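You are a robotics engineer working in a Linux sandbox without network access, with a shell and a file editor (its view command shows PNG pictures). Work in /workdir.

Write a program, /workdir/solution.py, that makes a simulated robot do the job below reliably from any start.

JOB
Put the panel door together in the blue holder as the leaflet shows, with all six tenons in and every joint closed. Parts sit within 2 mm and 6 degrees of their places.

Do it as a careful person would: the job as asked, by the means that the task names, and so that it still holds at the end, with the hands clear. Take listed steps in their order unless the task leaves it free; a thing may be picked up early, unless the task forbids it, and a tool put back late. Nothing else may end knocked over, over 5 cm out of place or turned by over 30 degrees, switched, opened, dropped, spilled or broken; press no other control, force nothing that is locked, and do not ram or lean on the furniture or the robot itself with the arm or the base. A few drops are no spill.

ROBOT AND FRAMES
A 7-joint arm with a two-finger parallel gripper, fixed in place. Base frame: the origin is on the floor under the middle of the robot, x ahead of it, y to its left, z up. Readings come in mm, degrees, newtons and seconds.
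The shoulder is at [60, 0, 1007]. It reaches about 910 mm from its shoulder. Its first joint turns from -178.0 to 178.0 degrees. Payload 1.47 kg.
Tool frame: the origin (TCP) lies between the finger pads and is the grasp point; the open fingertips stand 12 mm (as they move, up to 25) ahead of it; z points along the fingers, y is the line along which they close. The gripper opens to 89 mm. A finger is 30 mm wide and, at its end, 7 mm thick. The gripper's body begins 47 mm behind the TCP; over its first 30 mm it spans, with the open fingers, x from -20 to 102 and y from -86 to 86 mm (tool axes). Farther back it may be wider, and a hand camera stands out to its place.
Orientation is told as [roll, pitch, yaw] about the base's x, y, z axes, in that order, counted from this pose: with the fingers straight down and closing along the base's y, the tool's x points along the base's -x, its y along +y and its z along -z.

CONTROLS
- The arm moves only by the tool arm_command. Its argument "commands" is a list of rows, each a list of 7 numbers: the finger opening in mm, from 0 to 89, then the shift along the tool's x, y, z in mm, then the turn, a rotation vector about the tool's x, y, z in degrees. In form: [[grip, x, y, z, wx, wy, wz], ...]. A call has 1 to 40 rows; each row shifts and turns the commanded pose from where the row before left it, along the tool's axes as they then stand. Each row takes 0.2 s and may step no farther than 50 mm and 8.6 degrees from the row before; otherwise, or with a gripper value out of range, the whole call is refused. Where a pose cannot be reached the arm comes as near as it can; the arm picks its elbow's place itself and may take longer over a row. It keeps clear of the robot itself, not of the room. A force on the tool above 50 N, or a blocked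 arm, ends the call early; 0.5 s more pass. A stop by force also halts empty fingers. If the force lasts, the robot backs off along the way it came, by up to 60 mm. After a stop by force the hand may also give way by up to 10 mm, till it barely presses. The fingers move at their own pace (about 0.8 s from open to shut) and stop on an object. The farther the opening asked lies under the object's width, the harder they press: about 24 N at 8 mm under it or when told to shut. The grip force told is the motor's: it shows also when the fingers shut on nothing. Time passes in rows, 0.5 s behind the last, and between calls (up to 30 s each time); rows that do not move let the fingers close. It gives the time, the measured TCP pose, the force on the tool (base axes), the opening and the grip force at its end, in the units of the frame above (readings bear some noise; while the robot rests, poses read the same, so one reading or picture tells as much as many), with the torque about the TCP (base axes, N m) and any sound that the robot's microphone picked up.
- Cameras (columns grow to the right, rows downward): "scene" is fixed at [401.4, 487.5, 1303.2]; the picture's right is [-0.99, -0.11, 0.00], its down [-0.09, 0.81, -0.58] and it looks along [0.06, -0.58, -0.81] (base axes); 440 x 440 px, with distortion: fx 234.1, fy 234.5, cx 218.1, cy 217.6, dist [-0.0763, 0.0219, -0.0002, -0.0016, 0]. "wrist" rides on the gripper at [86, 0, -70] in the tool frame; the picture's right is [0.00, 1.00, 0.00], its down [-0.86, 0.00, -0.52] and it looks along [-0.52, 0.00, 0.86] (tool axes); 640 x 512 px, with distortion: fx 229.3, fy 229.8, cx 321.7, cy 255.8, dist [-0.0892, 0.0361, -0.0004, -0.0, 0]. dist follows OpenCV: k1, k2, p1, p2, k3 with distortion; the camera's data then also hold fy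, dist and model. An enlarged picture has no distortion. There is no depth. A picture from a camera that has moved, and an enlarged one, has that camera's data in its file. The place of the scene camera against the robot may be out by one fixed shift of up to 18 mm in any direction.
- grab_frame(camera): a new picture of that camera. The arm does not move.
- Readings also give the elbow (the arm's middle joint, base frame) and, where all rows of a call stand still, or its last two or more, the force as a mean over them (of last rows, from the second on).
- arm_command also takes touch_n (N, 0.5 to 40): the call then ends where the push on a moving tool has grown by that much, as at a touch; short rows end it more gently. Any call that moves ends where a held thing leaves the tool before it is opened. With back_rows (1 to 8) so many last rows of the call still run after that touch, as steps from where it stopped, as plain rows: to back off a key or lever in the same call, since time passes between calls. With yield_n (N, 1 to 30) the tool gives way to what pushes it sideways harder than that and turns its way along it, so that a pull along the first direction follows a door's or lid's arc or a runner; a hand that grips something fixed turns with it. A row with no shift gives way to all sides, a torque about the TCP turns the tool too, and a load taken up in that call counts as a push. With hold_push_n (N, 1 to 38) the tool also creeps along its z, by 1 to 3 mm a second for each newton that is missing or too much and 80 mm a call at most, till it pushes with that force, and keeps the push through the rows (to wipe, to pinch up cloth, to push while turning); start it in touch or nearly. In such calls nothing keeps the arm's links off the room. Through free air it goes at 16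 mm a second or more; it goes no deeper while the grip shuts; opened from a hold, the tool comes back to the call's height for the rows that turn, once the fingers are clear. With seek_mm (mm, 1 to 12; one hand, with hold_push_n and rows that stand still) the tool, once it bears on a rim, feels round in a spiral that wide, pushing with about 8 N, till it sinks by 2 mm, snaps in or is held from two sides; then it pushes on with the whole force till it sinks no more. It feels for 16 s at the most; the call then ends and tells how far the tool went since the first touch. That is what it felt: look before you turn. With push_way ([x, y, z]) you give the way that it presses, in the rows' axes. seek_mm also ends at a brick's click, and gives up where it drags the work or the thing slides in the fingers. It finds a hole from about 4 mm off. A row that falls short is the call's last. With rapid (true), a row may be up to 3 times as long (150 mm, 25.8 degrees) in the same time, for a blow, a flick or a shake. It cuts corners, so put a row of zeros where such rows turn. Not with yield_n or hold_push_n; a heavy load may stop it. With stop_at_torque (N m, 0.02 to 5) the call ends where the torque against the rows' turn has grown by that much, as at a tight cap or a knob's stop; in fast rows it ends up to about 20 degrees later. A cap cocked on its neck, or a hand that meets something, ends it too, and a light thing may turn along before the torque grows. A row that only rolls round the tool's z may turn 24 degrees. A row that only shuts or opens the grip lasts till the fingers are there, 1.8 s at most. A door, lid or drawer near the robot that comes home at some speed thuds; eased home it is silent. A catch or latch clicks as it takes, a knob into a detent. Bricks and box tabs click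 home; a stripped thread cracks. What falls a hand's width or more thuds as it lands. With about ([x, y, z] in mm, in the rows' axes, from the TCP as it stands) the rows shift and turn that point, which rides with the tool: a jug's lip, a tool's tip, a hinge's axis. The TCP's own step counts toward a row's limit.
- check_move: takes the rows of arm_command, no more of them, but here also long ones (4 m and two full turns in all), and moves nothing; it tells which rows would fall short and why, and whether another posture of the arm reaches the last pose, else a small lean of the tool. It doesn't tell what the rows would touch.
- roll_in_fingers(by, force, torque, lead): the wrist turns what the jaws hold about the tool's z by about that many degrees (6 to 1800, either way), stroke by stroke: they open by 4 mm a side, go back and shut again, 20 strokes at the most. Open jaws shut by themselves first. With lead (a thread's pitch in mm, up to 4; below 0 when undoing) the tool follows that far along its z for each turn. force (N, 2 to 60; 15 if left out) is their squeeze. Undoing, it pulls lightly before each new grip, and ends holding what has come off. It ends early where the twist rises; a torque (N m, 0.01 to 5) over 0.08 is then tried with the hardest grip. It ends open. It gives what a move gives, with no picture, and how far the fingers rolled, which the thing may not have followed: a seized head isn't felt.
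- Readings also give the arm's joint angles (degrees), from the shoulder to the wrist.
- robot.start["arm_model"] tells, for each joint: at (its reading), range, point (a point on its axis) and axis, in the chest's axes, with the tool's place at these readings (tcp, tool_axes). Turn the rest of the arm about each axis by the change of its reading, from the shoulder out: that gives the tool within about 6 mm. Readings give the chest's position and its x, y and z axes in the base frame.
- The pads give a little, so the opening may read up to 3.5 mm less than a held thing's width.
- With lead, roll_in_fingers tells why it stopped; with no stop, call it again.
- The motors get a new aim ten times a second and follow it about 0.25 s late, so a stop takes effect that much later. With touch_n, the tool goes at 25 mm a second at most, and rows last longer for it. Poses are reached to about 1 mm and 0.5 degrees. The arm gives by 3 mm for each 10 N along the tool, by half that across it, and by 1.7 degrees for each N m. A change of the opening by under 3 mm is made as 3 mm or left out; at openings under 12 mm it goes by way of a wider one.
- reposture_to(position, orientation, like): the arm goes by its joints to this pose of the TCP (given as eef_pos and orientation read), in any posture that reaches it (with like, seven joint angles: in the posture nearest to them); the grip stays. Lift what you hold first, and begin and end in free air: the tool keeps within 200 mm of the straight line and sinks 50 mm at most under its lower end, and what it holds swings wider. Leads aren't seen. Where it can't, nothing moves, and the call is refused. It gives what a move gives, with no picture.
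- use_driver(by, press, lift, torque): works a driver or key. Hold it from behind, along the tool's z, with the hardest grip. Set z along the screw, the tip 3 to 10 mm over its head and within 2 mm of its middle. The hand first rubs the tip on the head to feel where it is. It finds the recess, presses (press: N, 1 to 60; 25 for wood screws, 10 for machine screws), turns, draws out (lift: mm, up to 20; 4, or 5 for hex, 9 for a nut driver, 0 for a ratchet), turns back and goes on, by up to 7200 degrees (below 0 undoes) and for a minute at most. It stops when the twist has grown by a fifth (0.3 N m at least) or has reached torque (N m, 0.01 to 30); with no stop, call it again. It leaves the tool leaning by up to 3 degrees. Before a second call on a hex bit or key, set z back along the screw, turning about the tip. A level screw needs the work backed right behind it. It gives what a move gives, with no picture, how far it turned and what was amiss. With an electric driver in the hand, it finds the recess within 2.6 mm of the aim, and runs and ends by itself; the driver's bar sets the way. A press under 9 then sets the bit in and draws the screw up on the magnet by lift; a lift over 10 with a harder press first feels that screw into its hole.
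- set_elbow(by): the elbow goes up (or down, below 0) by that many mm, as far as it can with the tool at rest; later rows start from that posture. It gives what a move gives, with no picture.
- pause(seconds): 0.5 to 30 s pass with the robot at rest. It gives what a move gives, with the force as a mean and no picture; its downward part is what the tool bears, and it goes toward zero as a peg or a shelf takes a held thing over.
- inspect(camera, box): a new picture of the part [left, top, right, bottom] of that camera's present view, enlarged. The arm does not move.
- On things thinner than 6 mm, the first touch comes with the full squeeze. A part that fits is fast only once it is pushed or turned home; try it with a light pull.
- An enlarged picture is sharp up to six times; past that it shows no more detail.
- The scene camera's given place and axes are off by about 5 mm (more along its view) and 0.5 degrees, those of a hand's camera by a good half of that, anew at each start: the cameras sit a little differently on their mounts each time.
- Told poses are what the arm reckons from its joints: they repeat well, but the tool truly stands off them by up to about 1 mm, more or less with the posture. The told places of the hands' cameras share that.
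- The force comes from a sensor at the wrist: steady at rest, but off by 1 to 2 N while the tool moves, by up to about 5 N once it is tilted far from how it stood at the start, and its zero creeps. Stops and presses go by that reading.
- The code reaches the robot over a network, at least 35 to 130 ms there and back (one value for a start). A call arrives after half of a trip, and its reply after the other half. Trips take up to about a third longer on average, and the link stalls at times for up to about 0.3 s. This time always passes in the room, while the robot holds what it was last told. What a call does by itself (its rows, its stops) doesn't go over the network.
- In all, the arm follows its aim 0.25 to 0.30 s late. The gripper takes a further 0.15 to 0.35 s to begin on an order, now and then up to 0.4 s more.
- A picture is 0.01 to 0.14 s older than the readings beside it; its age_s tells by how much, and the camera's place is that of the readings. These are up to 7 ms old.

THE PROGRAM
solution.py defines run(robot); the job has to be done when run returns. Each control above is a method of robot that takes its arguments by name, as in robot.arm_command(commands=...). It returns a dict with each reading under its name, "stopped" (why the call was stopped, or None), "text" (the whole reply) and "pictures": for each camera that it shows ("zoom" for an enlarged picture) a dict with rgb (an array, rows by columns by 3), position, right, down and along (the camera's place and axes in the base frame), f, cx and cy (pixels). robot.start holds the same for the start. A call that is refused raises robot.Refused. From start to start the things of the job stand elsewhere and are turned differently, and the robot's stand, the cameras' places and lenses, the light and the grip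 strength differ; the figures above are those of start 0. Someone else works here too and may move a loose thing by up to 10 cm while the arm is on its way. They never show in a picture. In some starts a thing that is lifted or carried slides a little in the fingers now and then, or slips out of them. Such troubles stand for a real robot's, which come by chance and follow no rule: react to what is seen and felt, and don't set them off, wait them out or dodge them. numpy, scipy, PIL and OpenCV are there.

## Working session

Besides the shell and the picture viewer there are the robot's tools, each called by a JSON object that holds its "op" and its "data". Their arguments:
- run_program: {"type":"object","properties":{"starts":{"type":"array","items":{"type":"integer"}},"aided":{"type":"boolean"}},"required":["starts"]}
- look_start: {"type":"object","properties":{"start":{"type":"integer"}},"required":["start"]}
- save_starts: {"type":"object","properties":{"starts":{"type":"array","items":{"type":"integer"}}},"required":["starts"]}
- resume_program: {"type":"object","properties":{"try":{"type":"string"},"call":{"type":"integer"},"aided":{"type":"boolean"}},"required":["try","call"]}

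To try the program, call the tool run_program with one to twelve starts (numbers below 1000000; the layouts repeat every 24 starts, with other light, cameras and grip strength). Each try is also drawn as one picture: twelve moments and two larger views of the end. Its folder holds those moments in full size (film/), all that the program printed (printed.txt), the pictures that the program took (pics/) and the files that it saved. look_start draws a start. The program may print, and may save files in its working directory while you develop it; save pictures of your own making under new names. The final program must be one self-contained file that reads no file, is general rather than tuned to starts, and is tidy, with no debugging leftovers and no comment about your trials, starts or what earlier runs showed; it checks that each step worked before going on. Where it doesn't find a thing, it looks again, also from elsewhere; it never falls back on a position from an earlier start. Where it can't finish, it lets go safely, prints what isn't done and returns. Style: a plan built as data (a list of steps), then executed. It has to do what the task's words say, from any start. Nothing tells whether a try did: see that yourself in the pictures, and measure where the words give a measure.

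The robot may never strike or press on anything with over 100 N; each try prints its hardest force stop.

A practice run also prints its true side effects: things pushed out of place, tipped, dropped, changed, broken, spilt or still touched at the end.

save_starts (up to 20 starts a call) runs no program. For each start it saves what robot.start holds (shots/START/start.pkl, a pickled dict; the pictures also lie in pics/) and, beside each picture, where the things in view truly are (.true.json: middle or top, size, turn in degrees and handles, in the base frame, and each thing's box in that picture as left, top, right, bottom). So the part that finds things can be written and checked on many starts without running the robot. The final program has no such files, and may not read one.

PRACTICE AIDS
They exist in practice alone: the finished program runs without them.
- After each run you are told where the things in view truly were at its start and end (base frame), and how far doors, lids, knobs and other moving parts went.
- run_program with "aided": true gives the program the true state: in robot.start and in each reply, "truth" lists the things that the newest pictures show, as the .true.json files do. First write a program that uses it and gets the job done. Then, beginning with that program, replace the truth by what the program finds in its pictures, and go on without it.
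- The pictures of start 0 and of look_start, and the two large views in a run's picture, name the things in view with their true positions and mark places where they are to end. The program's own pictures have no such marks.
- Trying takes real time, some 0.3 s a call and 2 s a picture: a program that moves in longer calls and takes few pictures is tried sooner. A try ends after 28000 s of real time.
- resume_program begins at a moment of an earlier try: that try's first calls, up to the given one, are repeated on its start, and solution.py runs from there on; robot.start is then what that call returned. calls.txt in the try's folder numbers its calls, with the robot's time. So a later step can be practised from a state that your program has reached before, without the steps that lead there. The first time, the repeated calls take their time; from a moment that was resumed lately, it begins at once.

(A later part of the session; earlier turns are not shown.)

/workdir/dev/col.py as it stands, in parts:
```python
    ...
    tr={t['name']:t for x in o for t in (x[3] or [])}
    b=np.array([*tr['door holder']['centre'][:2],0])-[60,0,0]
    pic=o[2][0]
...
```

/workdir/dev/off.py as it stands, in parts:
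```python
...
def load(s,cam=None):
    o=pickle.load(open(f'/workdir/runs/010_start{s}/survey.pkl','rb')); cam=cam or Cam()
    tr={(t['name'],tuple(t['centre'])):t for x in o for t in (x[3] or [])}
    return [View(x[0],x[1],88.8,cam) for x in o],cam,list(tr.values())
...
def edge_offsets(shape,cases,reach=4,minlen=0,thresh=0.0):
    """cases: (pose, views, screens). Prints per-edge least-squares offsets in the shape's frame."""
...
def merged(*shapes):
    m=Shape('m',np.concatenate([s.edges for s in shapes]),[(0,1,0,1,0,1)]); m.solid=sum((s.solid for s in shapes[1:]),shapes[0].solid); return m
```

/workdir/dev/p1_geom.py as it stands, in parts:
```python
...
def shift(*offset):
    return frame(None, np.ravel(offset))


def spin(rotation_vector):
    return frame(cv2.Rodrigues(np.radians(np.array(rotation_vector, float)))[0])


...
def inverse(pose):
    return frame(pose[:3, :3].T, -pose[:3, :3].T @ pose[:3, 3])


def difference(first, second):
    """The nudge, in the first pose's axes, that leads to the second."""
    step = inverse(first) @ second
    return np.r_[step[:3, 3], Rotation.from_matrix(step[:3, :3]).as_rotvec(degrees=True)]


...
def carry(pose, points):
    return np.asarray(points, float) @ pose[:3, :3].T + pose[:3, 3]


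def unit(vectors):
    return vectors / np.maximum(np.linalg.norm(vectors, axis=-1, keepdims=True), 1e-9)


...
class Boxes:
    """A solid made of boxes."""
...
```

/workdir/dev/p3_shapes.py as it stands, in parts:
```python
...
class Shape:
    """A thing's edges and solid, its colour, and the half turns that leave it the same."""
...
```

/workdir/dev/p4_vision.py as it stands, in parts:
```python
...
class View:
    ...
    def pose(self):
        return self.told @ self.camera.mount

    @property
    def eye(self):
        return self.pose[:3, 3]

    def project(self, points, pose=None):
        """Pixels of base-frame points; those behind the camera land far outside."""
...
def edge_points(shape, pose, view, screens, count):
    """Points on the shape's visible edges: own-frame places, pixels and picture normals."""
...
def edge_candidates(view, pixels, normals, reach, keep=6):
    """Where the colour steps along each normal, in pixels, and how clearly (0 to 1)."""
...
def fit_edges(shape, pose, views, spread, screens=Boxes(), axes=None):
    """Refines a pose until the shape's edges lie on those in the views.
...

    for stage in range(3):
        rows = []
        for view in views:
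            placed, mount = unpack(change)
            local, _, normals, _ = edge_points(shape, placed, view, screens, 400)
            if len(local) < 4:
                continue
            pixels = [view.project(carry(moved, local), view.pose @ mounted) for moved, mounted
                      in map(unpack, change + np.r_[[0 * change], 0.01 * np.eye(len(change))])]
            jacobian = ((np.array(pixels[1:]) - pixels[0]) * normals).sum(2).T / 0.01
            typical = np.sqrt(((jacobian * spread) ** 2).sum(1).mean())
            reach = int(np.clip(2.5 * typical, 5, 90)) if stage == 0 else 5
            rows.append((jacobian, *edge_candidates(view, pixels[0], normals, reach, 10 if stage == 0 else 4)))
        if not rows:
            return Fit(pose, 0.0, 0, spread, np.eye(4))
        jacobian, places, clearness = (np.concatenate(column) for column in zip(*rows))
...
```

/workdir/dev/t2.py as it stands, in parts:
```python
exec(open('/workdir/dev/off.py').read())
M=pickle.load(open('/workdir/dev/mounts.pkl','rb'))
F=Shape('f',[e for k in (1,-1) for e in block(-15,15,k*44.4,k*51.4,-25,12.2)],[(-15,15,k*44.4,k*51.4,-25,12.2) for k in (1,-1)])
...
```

View /workdir/pics/a.png

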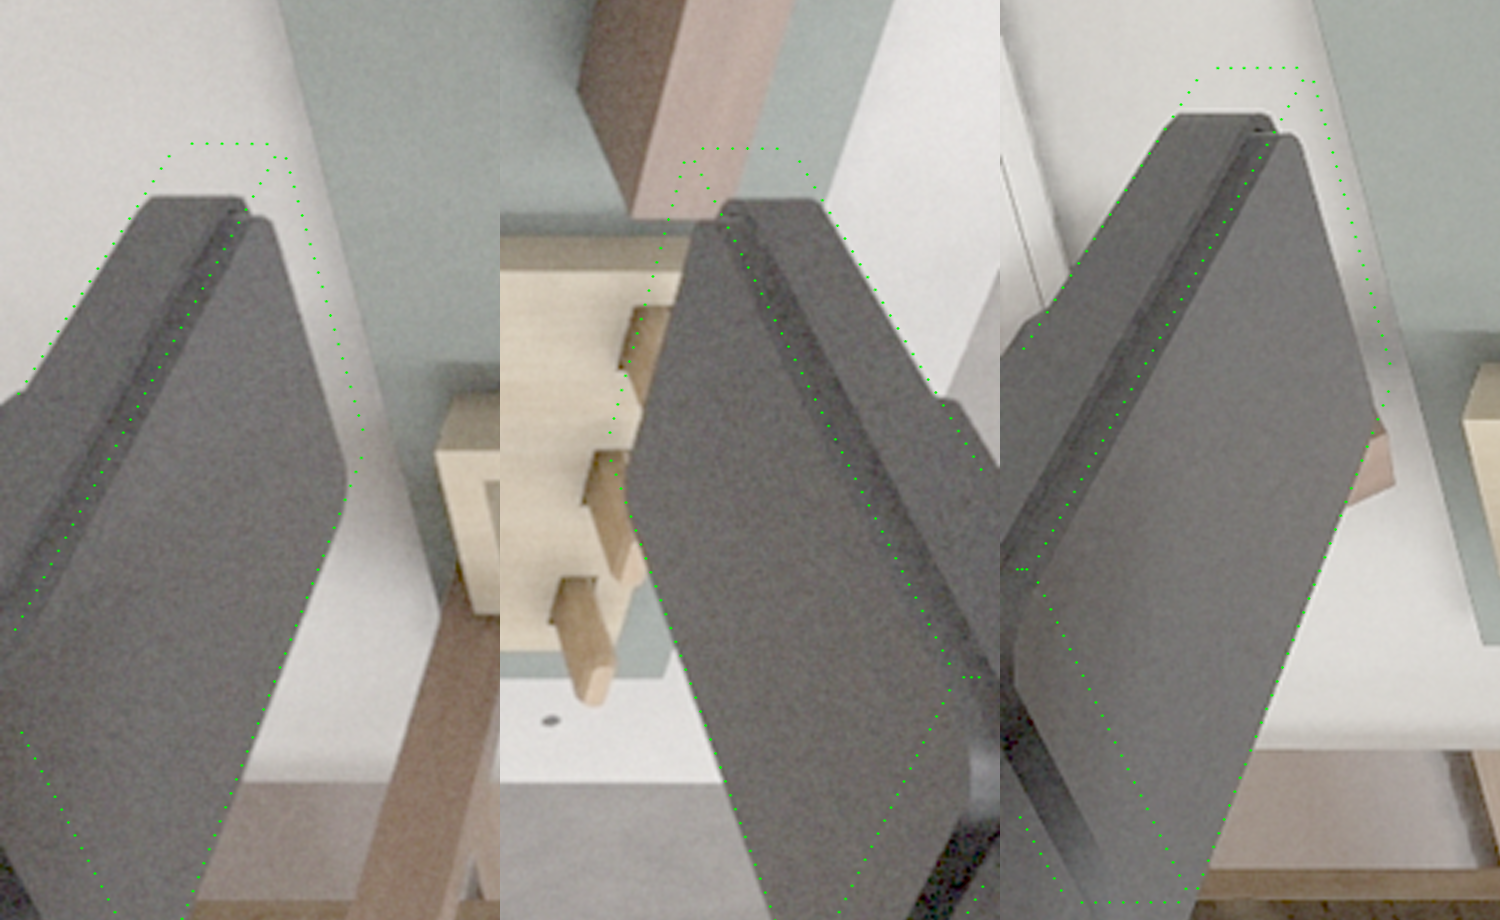

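```bash
cd /workdir; python3 - <<'E'
s=open('dev/p4_vision.py').read()
s=s.replace('''        return self.told @ self.camera.mount
''','''        return self.pose_with(np.eye(4))

    def pose_with(self, remount):
        return self.tool @ remount @ self.camera.mount @ inverse(self.tool) @ self.told
''')
s=s.replace("view.pose @ mounted","view.pose_with(mounted)")
open('dev/p4_vision.py','w').write(s)
E
cat > dev/t1.py <<'E'
exec(open('/workdir/dev/off.py').read())
H=merged(HOLDER,BOARD)
def fingers(o):
    e=[]
    for k in (1,-1):
        e+=[((o[0],k*51.4,-6),(o[0],k*51.4,7)),((14.3,k*47,o[1]),(14.3,k*50.4,o[1])),((-10,k*44.4,o[2]),(10,k*44.4,o[2])),((o[3],k*44.4,-20),(o[3],k*44.4,6))]
    return Shape('f',e,[(0,1,0,1,200,201)])
F=fingers([15,10.5,10,-14.5])
cases=[]; M={}
for s in range(12):
    views,cam,tr=load(s)
    c=[t for t in tr if t['name']=='door holder'][0]['centre']
    P=shift(c[0],c[1],759)@spin(Z*-90)
    for k in range(2):
        f=fit_edges(H,P,views[:8],[2,2,2 if k==0 else .02,.3,.1,.3,4,3,5,.3,.3,.3]); cam.mount=f.mount@cam.mount; P=f.pose
        if k==0: cam.mount=shift(0,0,P[2,3]-759)@cam.mount; P[2,3]=759
    v=views[8]; v.hand=Boxes(); cases.append((v.tool,[v],Boxes()))
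    g=fit_edges(F,v.tool,[v],[2,2,2,.01,.01,.01]); g2=fit_edges(F,g.pose,[v],[2,2,2,.5,.5,.5])
    print(s,difference(np.eye(4),cam.mount),difference(v.tool,g.pose)[:3],round(g.support,2),difference(v.tool,g2.pose),round(g2.support,2))
edge_offsets(F,cases,reach=9)
E
python3 dev/t1.py
```

```text
0 [-5.25  1.72  7.46 -0.09 -0.1   0.13] [-0.48  0.68 -0.14] 0.84 [-0.44  0.63 -0.15 -0.1   0.23 -0.09] 0.83
1 [-4.12 -0.07 -0.96 -0.22  0.05 -0.03] [-1.31 -0.24 -0.59] 0.8 [-1.1  -0.2  -0.66  0.03  0.78  0.05] 0.77
2 [ 3.14 -2.41 -7.71 -0.35 -0.06  0.32] [-1.06 -0.57 -0.34] 0.79 [-0.91 -0.61 -0.39 -0.04  0.83 -0.05] 0.87
3 [-5.27 -1.71  3.06 -0.13 -0.17 -0.02] [ 0.39 -0.08  0.01] 0.83 [ 0.63 -0.16 -0.05 -0.13  0.86 -0.15] 0.82
4 [-2.63 -0.31  0.28  0.09 -0.34  0.  ] [-0.74 -0.24 -0.03] 0.78 [-0.48 -0.28 -0.07 -0.08  1.12 -0.06] 0.84
5 [-4.29  1.23  5.15  0.15  0.07 -0.2 ] [-0.64  0.48 -0.11] 0.8 [-0.58  0.45 -0.13 -0.05  0.33 -0.08] 0.79
6 [-0.41 -1.71 -3.16  0.07  0.02  0.34] [-0.72 -0.61  0.66] 0.78 [-0.43 -0.56  0.56  0.03  0.9   0.09] 0.78
7 [-2.71 -1.27  3.3   0.08  0.13 -0.41] [-0.14  0.1   0.15] 0.8 [-0.1   0.06  0.14 -0.09  0.2  -0.07] 0.81
8 [ 1.44  0.92 -1.17 -0.07 -0.07 -0.01] [ 0.1   0.22 -0.2 ] 0.79 [ 0.35  0.19 -0.26 -0.03  1.   -0.05] 0.81
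9 [ 1.35  2.07  2.38 -0.16  0.08 -0.33] [-1.08 -0.06 -0.42] 0.78 [-0.81 -0.04 -0.48  0.09  1.08  0.04] 0.82
10 [-1.15 -2.93 -0.99 -0.07 -0.13 -0.16] [-0.34  0.25 -0.  ] 0.79 [-0.12  0.15 -0.04 -0.1   1.21 -0.21] 0.87
11 [-1.14 -1.29  5.94 -0.19  0.09  0.23] [-1.26  0.12 -0.69] 0.81 [-1.    0.06 -0.73 -0.04  0.96 -0.11] 0.81
[15.  51.4 -6. ] [15.  51.4  7. ] off [-0.26  0.82  0.  ] n 130 mad 4.00
[14.3 47.  10.5] [14.3 50.4 10.5] off [-0.06 -0.   -0.26] n 36 mad 1.55
[-10.   44.4  10. ] [10.  44.4 10. ] off [-0.    0.34  0.35] n 164 mad 1.62
[-14.5  44.4 -20. ] [-14.5  44.4   6. ] off [-0.71  0.36  0.  ] n 321 mad 2.16
[ 15.  -51.4  -6. ] [ 15.  -51.4   7. ] off [-1.03 -0.97  0.  ] n 131 mad 1.39
[ 14.3 -47.   10.5] [ 14.3 -50.4  10.5] off [-0.35  0.   -0.28] n 36 mad 2.80
[-10.  -44.4  10. ] [ 10.  -44.4  10. ] off [ 0.   -0.72  1.03] n 164 mad 1.45
[-14.5 -44.4 -20. ] [-14.5 -44.4   6. ] off [-0.72  0.09  0.  ] n 323 mad 1.25
```

```bash
cd /workdir; cat > dev/t1.py <<'E'
exec(open('/workdir/dev/off.py').read())
from scipy.optimize import least_squares
H=merged(HOLDER,BOARD)
def fingers(o):
    e=[]
    for k in (1,-1):
        e+=[((15,k*o[0],-5),(15,k*o[0],7)),((o[1],k*47.3,11),(o[1],k*50.7,11)),((-9,k*44.4,o[2]),(9,k*44.4,o[2])),((o[3],k*44.4,-20),(o[3],k*44.4,6))]
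    return Shape('f',e,[(0,1,0,1,200,201)])
o=np.array([52.4,14.3,11,-15.2]); D=[]
for s in range(12):
    views,cam,tr=load(s)
    c=[t for t in tr if t['name']=='door holder'][0]['centre']
    P=T0=shift(c[0],c[1],759)@spin(Z*-90)
    for k in range(2):
        f=fit_edges(H,P,views[:8],[2,2,2 if k==0 else .02,.3,.1,.3,4,3,5,.3,.3,.3]); cam.mount=f.mount@cam.mount; P=f.pose
        if k==0: cam.mount=shift(0,0,P[2,3]-759)@cam.mount; P[2,3]=759
    D.append((views,cam,P,T0))
def dets(o):
    out=[]
    for views,cam,P,T0 in D:
        v=views[8]; g=fit_edges(fingers(o),v.tool,[v],[2,2,2,.01,.01,.01])
        loc,px,n,own=edge_points(fingers(o),g.pose,v,Boxes(),400); pl,cl=edge_candidates(v,px,n,5,1)
        out.append((v,own,px+n*pl,n,loc,difference(v.tool,g.pose)[:3]))
    return out
for v,*_ in D: v[8].hand=Boxes()
for it in range(2):
    dd=dets(o)
    def res(x):
        F=fingers(x[:4]); r=[]
        for i,(v,own,px,n,loc,d) in enumerate(dd):
            t=x[4+3*i:7+3*i]; a=v.project(carry(v.tool,F.edges[own,0]+t)); b=v.project(carry(v.tool,F.edges[own,1]+t))
            u=unit(b-a); r.append((px-a)[:,0]*u[:,1]-(px-a)[:,1]*u[:,0]); r.append(t*0.05)
        return np.concatenate(r)
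    sol=least_squares(res,np.r_[o,np.concatenate([d[-1] for d in dd])],loss='soft_l1',f_scale=0.4); o=sol.x[:4]
    print(o,np.median(np.abs(sol.fun)),sol.x[4:].reshape(-1,3).mean(0),sol.x[4:].reshape(-1,3).std(0))
F=fingers(o); M={}
for s,(views,cam,P,T0) in enumerate(D):
    cam.mount=np.eye(4); v=views[8]
    for k in range(3):
        g=fit_edges(F,v.tool,[v],[4,4,4,.01,.01,.01] if k==0 else [.5,.5,.5,.01,.01,.01]); cam.mount=inverse(g.pose)@v.tool@cam.mount
        if k<2: f=fit_edges(H,P,views[:8],[2,2,2,.3,.2,.3,.01,.01,.01,.3,.3,.3]); cam.mount=f.mount@cam.mount; P=f.pose
    print(s,difference(np.eye(4),cam.mount),round(g.support,2),difference(T0,P),round(f.support,2)); M[s]=(cam.mount,P)
pickle.dump(M,open('/workdir/dev/mounts.pkl','wb'))
E
python3 dev/t1.py
```

```text
[ 51.79  14.9   11.34 -14.89] 0.11132507024119231 [-0.34 -0.   -1.52] [0.54 0.36 0.34]
[ 51.87  14.84  11.14 -14.78] 0.10515042872001601 [-0.45 -0.   -1.31] [0.54 0.36 0.34]
0 [-5.05  1.07  8.79 -0.22 -0.19  0.14] 0.97 [ 0.23 -0.59 -1.18  0.04 -0.16 -0.02] 0.86
1 [-3.09  0.18  0.86 -0.18 -0.19 -0.01] 1.0 [-0.3  -1.16 -1.85 -0.11 -0.05 -0.05] 0.85
2 [ 4.23 -1.79 -6.22 -0.25 -0.3   0.33] 1.0 [-0.92  1.   -1.2   0.11 -0.11  0.03] 0.84
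3 [-5.87 -1.62  4.25 -0.11 -0.12 -0.01] 1.0 [-0.09  0.18 -1.12  0.08 -0.11  0.06] 0.87
4 [-1.96 -0.06  1.44  0.13 -0.51 -0.  ] 1.0 [-2.18 -0.15 -0.99  0.17 -0.1   0.2 ] 0.83
5 [-3.91  0.77  6.46  0.05 -0.05 -0.19] 1.0 [-0.13 -0.26 -1.1   0.08 -0.23 -0.02] 0.88
6 [ 0.09 -1.08 -2.6   0.18 -0.08  0.34] 0.99 [ 0.38 -0.53 -0.35  0.02 -0.03 -0.09] 0.85
7 [-2.81 -1.36  4.36  0.05  0.11 -0.41] 0.99 [ 0.59  0.08 -0.8   0.07 -0.16 -0.06] 0.87
8 [ 1.21  0.74  0.2  -0.12 -0.1  -0.  ] 1.0 [ 0.06  0.74 -1.25  0.13 -0.23  0.02] 0.86
9 [ 2.27  2.17  3.97 -0.15 -0.15 -0.31] 1.0 [-0.28  0.23 -1.56  0.04 -0.07 -0.03] 0.85
10 [-0.84 -3.18  0.16 -0.13 -0.24 -0.15] 1.0 [-0.01 -0.08 -0.94  0.18 -0.16 -0.03] 0.85
11 [-0.1  -1.43 -0.64 -0.18  0.25  0.16] 0.78 [-0.86 -0.35  6.77  0.11 -0.08  0.08] 0.85
```

```bash
cd /workdir; ls; ls dev; wc -l dev/*.py
```

```text
dev
pics
runs
shots
solution.py
start0
summ.py
summ.txt
base0.py
col.py
hand_overlay.py
kin0.py
mont.py
mounts.pkl
off.py
p1_geom.py
p2_arm.py
p3_shapes.py
p4_vision.py
t1.py
t2.py
   45 dev/base0.py
   15 dev/col.py
   27 dev/hand_overlay.py
   30 dev/kin0.py
    4 dev/mont.py
   51 dev/off.py
  147 dev/p1_geom.py
  182 dev/p2_arm.py
   77 dev/p3_shapes.py
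  176 dev/p4_vision.py
   43 dev/t1.py
    9 dev/t2.py
  806 total
```

```bash
cd /workdir/dev; cat p1_geom.py p2_arm.py
```

```text
"""Assembles a frame-and-panel door in its holder, in the order of the leaflet.

Every part is found with the wrist camera by fitting its edges, and is measured
again in the fingers before it is joined. Lengths are in mm, angles in degrees,
and poses are 4x4 matrices. In a part's own frame x runs along the door, y
through it and z upwards.
"""
import itertools
from dataclasses import dataclass

import cv2
import numpy as np
from scipy import ndimage
from scipy.spatial.transform import Rotation


class Setback(Exception):
    """A step did not work out; it may be tried again."""


# ---------------------------------------------------------------- geometry

X, Y, Z = np.eye(3)
CORNERS = np.array(list(itertools.product((-1, 1), repeat=3)), float)


def frame(axes=None, origin=(0, 0, 0)):
    pose = np.eye(4)
    if axes is not None:
        pose[:3, :3] = axes
    pose[:3, 3] = origin
    return pose


def shift(*offset):
    return frame(None, np.ravel(offset))


def spin(rotation_vector):
    return frame(cv2.Rodrigues(np.radians(np.array(rotation_vector, float)))[0])


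def nudge(change):
    """The pose for three shifts followed by a rotation vector."""
    return shift(change[:3]) @ spin(change[3:6])


def inverse(pose):
    return frame(pose[:3, :3].T, -pose[:3, :3].T @ pose[:3, 3])


def difference(first, second):
    """The nudge, in the first pose's axes, that leads to the second."""
    step = inverse(first) @ second
    return np.r_[step[:3, 3], Rotation.from_matrix(step[:3, :3]).as_rotvec(degrees=True)]


def distance(first, second):
    """How far two poses lie apart, in mm and in degrees."""
    step = difference(first, second)
    return np.linalg.norm(step[:3]), np.linalg.norm(step[3:])


def carry(pose, points):
    return np.asarray(points, float) @ pose[:3, :3].T + pose[:3, 3]


def unit(vectors):
    return vectors / np.maximum(np.linalg.norm(vectors, axis=-1, keepdims=True), 1e-9)


def wrap(angle):
    return (angle + 180) % 360 - 180


def heading(vector):
    return np.degrees(np.arctan2(vector[1], vector[0]))


def angle_between(first, second):
    return np.degrees(np.arccos(np.clip(unit(first) @ unit(second), -1, 1)))


class Boxes:
    """A solid made of boxes."""

    def __init__(self, poses=(), halves=()):
        self.poses = np.reshape(poses, (-1, 4, 4))
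        self.halves = np.reshape(halves, (-1, 3))

    @classmethod
    def spanning(cls, *spans):
        """Boxes from spans (x0, x1, y0, y1, z0, z1)."""
        spans = np.array(spans, float).reshape(-1, 3, 2)
        return cls([shift(middle) for middle in spans.mean(2)], np.ptp(spans, axis=2) / 2)

    def __add__(self, other):
        return Boxes(np.concatenate([self.poses, other.poses]),
                     np.concatenate([self.halves, other.halves]))

    def at(self, *poses):
        return Boxes(np.concatenate([pose @ self.poses for pose in poses]),
                     np.tile(self.halves, (len(poses), 1)))

    def grown(self, margin):
        return Boxes(self.poses, np.maximum(self.halves + margin, 0.01))

    def corners(self):
        local = CORNERS * self.halves[:, None]
        return (local @ self.poses[:, :3, :3].transpose(0, 2, 1)
                + self.poses[:, None, :3, 3]).reshape(-1, 3)

    def clearance(self, other, enough=40.0):
        """A lower bound of the gap to other boxes; negative where they overlap."""
        apart = other.poses[None, :, :3, 3] - self.poses[:, None, :3, 3]
        own, their = ((np.abs(b.poses[:, :3, :3]) @ b.halves[..., None])[..., 0]
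                      for b in (self, other))
        i, j = np.nonzero((np.abs(apart) - own[:, None] - their[None]).max(2) < enough)
        if not len(i):
            return enough
        a = self.poses[i, :3, :3].transpose(0, 2, 1)
        b = other.poses[j, :3, :3].transpose(0, 2, 1)
        axes = np.concatenate([a, b, unit(np.cross(a[:, :, None], b[:, None])).reshape(-1, 9, 3)], 1)
        reach = (np.abs(axes @ a.transpose(0, 2, 1)) @ self.halves[i, :, None]
                 + np.abs(axes @ b.transpose(0, 2, 1)) @ other.halves[j, :, None])
        gaps = (np.abs(axes @ apart[i, j, :, None]) - reach)[..., 0]
        gaps[np.linalg.norm(axes, axis=2) < 0.5] = -np.inf
        return min(enough, gaps.max(1).min())

    def contain(self, points):
        inside = np.zeros(len(points), bool)
        for pose, half in zip(self.poses, self.halves):
            inside |= (np.abs(carry(inverse(pose), points)) <= half).all(1)
        return inside

    def hide(self, points, eye):
        """Which points cannot be seen from the eye."""
        hidden = np.zeros(len(points), bool)
        for pose, half in zip(self.poses, self.halves):
            start = (eye - pose[:3, 3]) @ pose[:3, :3]
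            ray = (points - eye) @ pose[:3, :3] + 1e-9
            near, far = (-half - start) / ray, (half - start) / ray
            enter, leave = np.minimum(near, far).max(1), np.maximum(near, far).min(1)
            hidden |= (enter < leave) & (enter < 1) & (leave > 0)
        return hidden


# ---------------------------------------------------------------- arm and hand

TOOL_DOWN = frame(np.diag([-1.0, 1.0, -1.0]))
WIDE_OPEN = 89.0
CAMERA_PLACE = np.array([86.0, 0.0, -70.0])
HAND_BODY = Boxes.spanning(
    (-20, 20, -50, 50, -77, -47), (-36, 36, -50, 50, -150, -77), (-64, -30, -16, 16, -125, -80),
    (-46, 46, -46, 46, -290, -150))
HAND_CAMERA = Boxes.spanning((72, 106, -15, 15, -100, -64), (30, 85, -7, 7, -135, -85))


def fingertip(opening):
    """How far the fingertips stand ahead of the TCP; they swing on 55 mm links."""
    return np.sqrt(55.0 ** 2 - (opening / 2 - 8.9) ** 2) - 29.8


def finger_boxes(opening):
    pad, tip = opening / 2, fingertip(opening)
    finger = [(15, pad, pad + 7, tip - 12, tip), (15, pad, pad + 12, tip - 37, tip - 12),
              (16, pad, pad + 26, tip - 60, tip - 37), (14, 20, max(pad + 42, 56), -80, tip - 52)]
    return Boxes.spanning(*[(-x, x, side * y0, side * y1, z0, z1)
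                            for x, y0, y1, z0, z1 in finger for side in (1, -1)])


def hand_boxes(opening):
    return finger_boxes(opening) + HAND_BODY + HAND_CAMERA


def tool_pose(place, yaw, lean=(0, 0)):
    """The tool turned about the vertical, then leant by a horizontal rotation vector."""
    return shift(place) @ spin([*lean, 0]) @ spin(Z * yaw) @ TOOL_DOWN


def yaw_and_lean(pose):
    lean = unit(np.cross(-Z, pose[:3, 2])) * angle_between(-Z, pose[:3, 2])
    return heading((spin(-lean) @ pose @ TOOL_DOWN)[:3, 0]), lean[:2]


def straight(start, end, step=40.0, turn=7.5):
    """Evenly spaced poses after the start, up to the end."""
    change = difference(start, end)
    count = int(max(np.linalg.norm(change[:3]) / step, np.linalg.norm(change[3:]) / turn)) + 1
    return [start @ nudge(change * (i + 1) / count) for i in range(count)]


class Kinematics:
    """What the arm can reach, from the model that the robot tells."""

    def __init__(self, start):
        model = start["arm_model"]
        chest = frame(np.transpose(start["chest axes"]), start["chest position"])
        self.rest = np.array(model["at"])
        self.limits = np.array(model["range"])
        self.points = carry(chest, model["point"])
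        self.axes = unit(np.array(model["axis"]) @ chest[:3, :3].T)
        self.tool = chest @ frame(np.transpose(model["tool_axes"]), model["tcp"])
        self.shoulder, elbow, wrist = self.points[[1, 3, 5]]
        self.span = np.linalg.norm(elbow - self.shoulder) + np.linalg.norm(wrist - elbow)
        wrist = carry(inverse(self.tool), wrist)
        self.wrist_back, self.wrist_aside = -wrist[2], np.linalg.norm(wrist[:2])

    def bearing(self, place):
        return heading(place[:2] - self.shoulder[:2])

    def twist(self, pose):
        """The tool's yaw, counted from where its camera faces away from the robot."""
        return wrap(yaw_and_lean(pose)[0] - self.bearing(pose[:3, 3]) - 180)

    def wrist(self, pose):
        hub = carry(pose, -Z * self.wrist_back)
        inward = self.shoulder - hub
        return hub + unit(inward - pose[:3, 2] * (inward @ pose[:3, 2])) * self.wrist_aside

    def spare_reach(self, pose):
        length = np.linalg.norm(self.wrist(pose) - self.shoulder)
        return min(self.span - length, length - 170)

    def forearm(self, pose):
        """A box around the wrist and the near half of the forearm."""
        wrist = self.wrist(pose)
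        along = unit(self.shoulder + Z * 100 - wrist)
        across = unit(np.cross(Z, along))
        axes = np.c_[along, across, np.cross(along, across)]
        return Boxes(frame(axes, wrist + along * 70), (120, 70, 52))

    def forward(self, joints):
        chain, points, axes = np.eye(4), [], []
        for point, axis, angle in zip(self.points, self.axes, joints - self.rest):
            points.append(carry(chain, point))
            axes.append(chain[:3, :3] @ axis)
            chain = chain @ shift(point) @ spin(axis * angle) @ shift(-point)
        return chain @ self.tool, np.array(points), np.array(axes)

    def elbow_up(self, pose):
        """Joint angles that reach the pose with the elbow on top."""
        joints = np.array([self.bearing(pose[:3, 3]), 20, 0, 90, 0, 70, -self.twist(pose)], float)
        for _ in range(60):
            tool, points, axes = self.forward(joints)
            error = difference(tool, pose).reshape(2, 3) @ tool[:3, :3].T
            error = np.r_[np.degrees(error[0] / 300), error[1]]
            jacobian = np.r_[np.cross(axes, tool[:3, 3] - points).T / 300, axes.T]
            solver = jacobian.T @ np.linalg.inv(jacobian @ jacobian.T + 1e-4 * np.eye(6))
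            upright = np.eye(7)[2] * -0.3 * joints[2]
            step = solver @ error + (np.eye(7) - solver @ jacobian) @ upright
            joints = np.clip(joints + step / max(1, np.abs(step).max() / 20), *self.limits.T)
        return joints

    def sweep(self, start, end):
        """Poses that lead round the robot, turning the way that the wrist allows."""
        def coordinates(pose):
            place = pose[:3, 3]
            return np.r_[np.linalg.norm(place[:2] - self.shoulder[:2]), self.bearing(place), place[2],
                         self.twist(pose), yaw_and_lean(pose)[1]]

        def pose_at(radius, bearing, height, twist, *lean):
            place = self.shoulder * (1, 1, 0) + carry(spin(Z * bearing), (radius, 0, height))
            return tool_pose(place, twist + bearing + 180, lean)

        first = coordinates(start)
        change = coordinates(end) - first
        length = np.linalg.norm([change[0], np.radians(change[1]) * first[0], change[2]])
        turn = np.linalg.norm([change[1] + change[3], *change[4:]])
        count = int(max(length / 35, turn / 7)) + 1
        return [pose_at(*first + change * (i + 1) / count) for i in range(count - 1)] + [end]


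class Arm:
    """The robot's controls, in base-frame poses."""

    def __init__(self, robot):
        self.robot = robot
        self.kinematics = Kinematics(robot.start)
        self.note(robot.start)
        self.aim = self.tool
        self.opening = min(self.gap, WIDE_OPEN)

    def note(self, reply):
        turn = Rotation.from_euler("xyz", reply["orientation"], degrees=True)
        self.tool = frame(turn.as_matrix(), reply["eef_pos"]) @ TOOL_DOWN
        self.force = np.array(reply["force"])
        self.gap = reply["finger_gap"]
        self.joints = np.array(reply["joint angles"])
        self.stopped = reply["stopped"]

    def follow(self, poses, **options):
        """Moves through the poses; returns False if the robot ended the move early."""
        path = [self.aim]
        for pose in poses:
            path += straight(path[-1], pose, 48, 8.4)
        for first in range(0, len(path) - 1, 40):
            leg = path[first:first + 41]
            rows = [[float(self.opening), *difference(a, b).tolist()] for a, b in zip(leg, leg[1:])]
            self.note(self.robot.arm_command(commands=rows, **options))
            self.aim = leg[-1]
            if self.stopped or distance(self.aim, self.tool)[0] > 12:
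                self.aim = self.tool
                return False
        return True

    def move(self, pose, step=40.0, **options):
        return self.follow(straight(self.aim, pose, step), **options)

    def resync(self):
        """In free air the tool stands at its aim, so the reckoning may be corrected."""
        error = difference(self.aim, self.tool)
        far_off = np.linalg.norm(error[:3]) > 2 or np.linalg.norm(error[3:]) > 0.8
        self.aim = self.aim @ nudge(error * (1.0 if far_off else 0.3))

    def set_fingers(self, opening):
        self.opening = float(np.clip(opening, 0, WIDE_OPEN))
        self.follow([self.aim] * 2)

    def rest(self):
        self.note(self.robot.pause(seconds=0.5))

    def reposture(self, pose):
        angles = Rotation.from_matrix((pose @ TOOL_DOWN)[:3, :3]).as_euler("xyz", degrees=True)
        self.note(self.robot.reposture_to(position=pose[:3, 3].tolist(), orientation=angles.tolist(),
                                          like=self.kinematics.elbow_up(pose).tolist()))
        self.aim = pose if distance(pose, self.tool)[0] < 3 else self.tool
```

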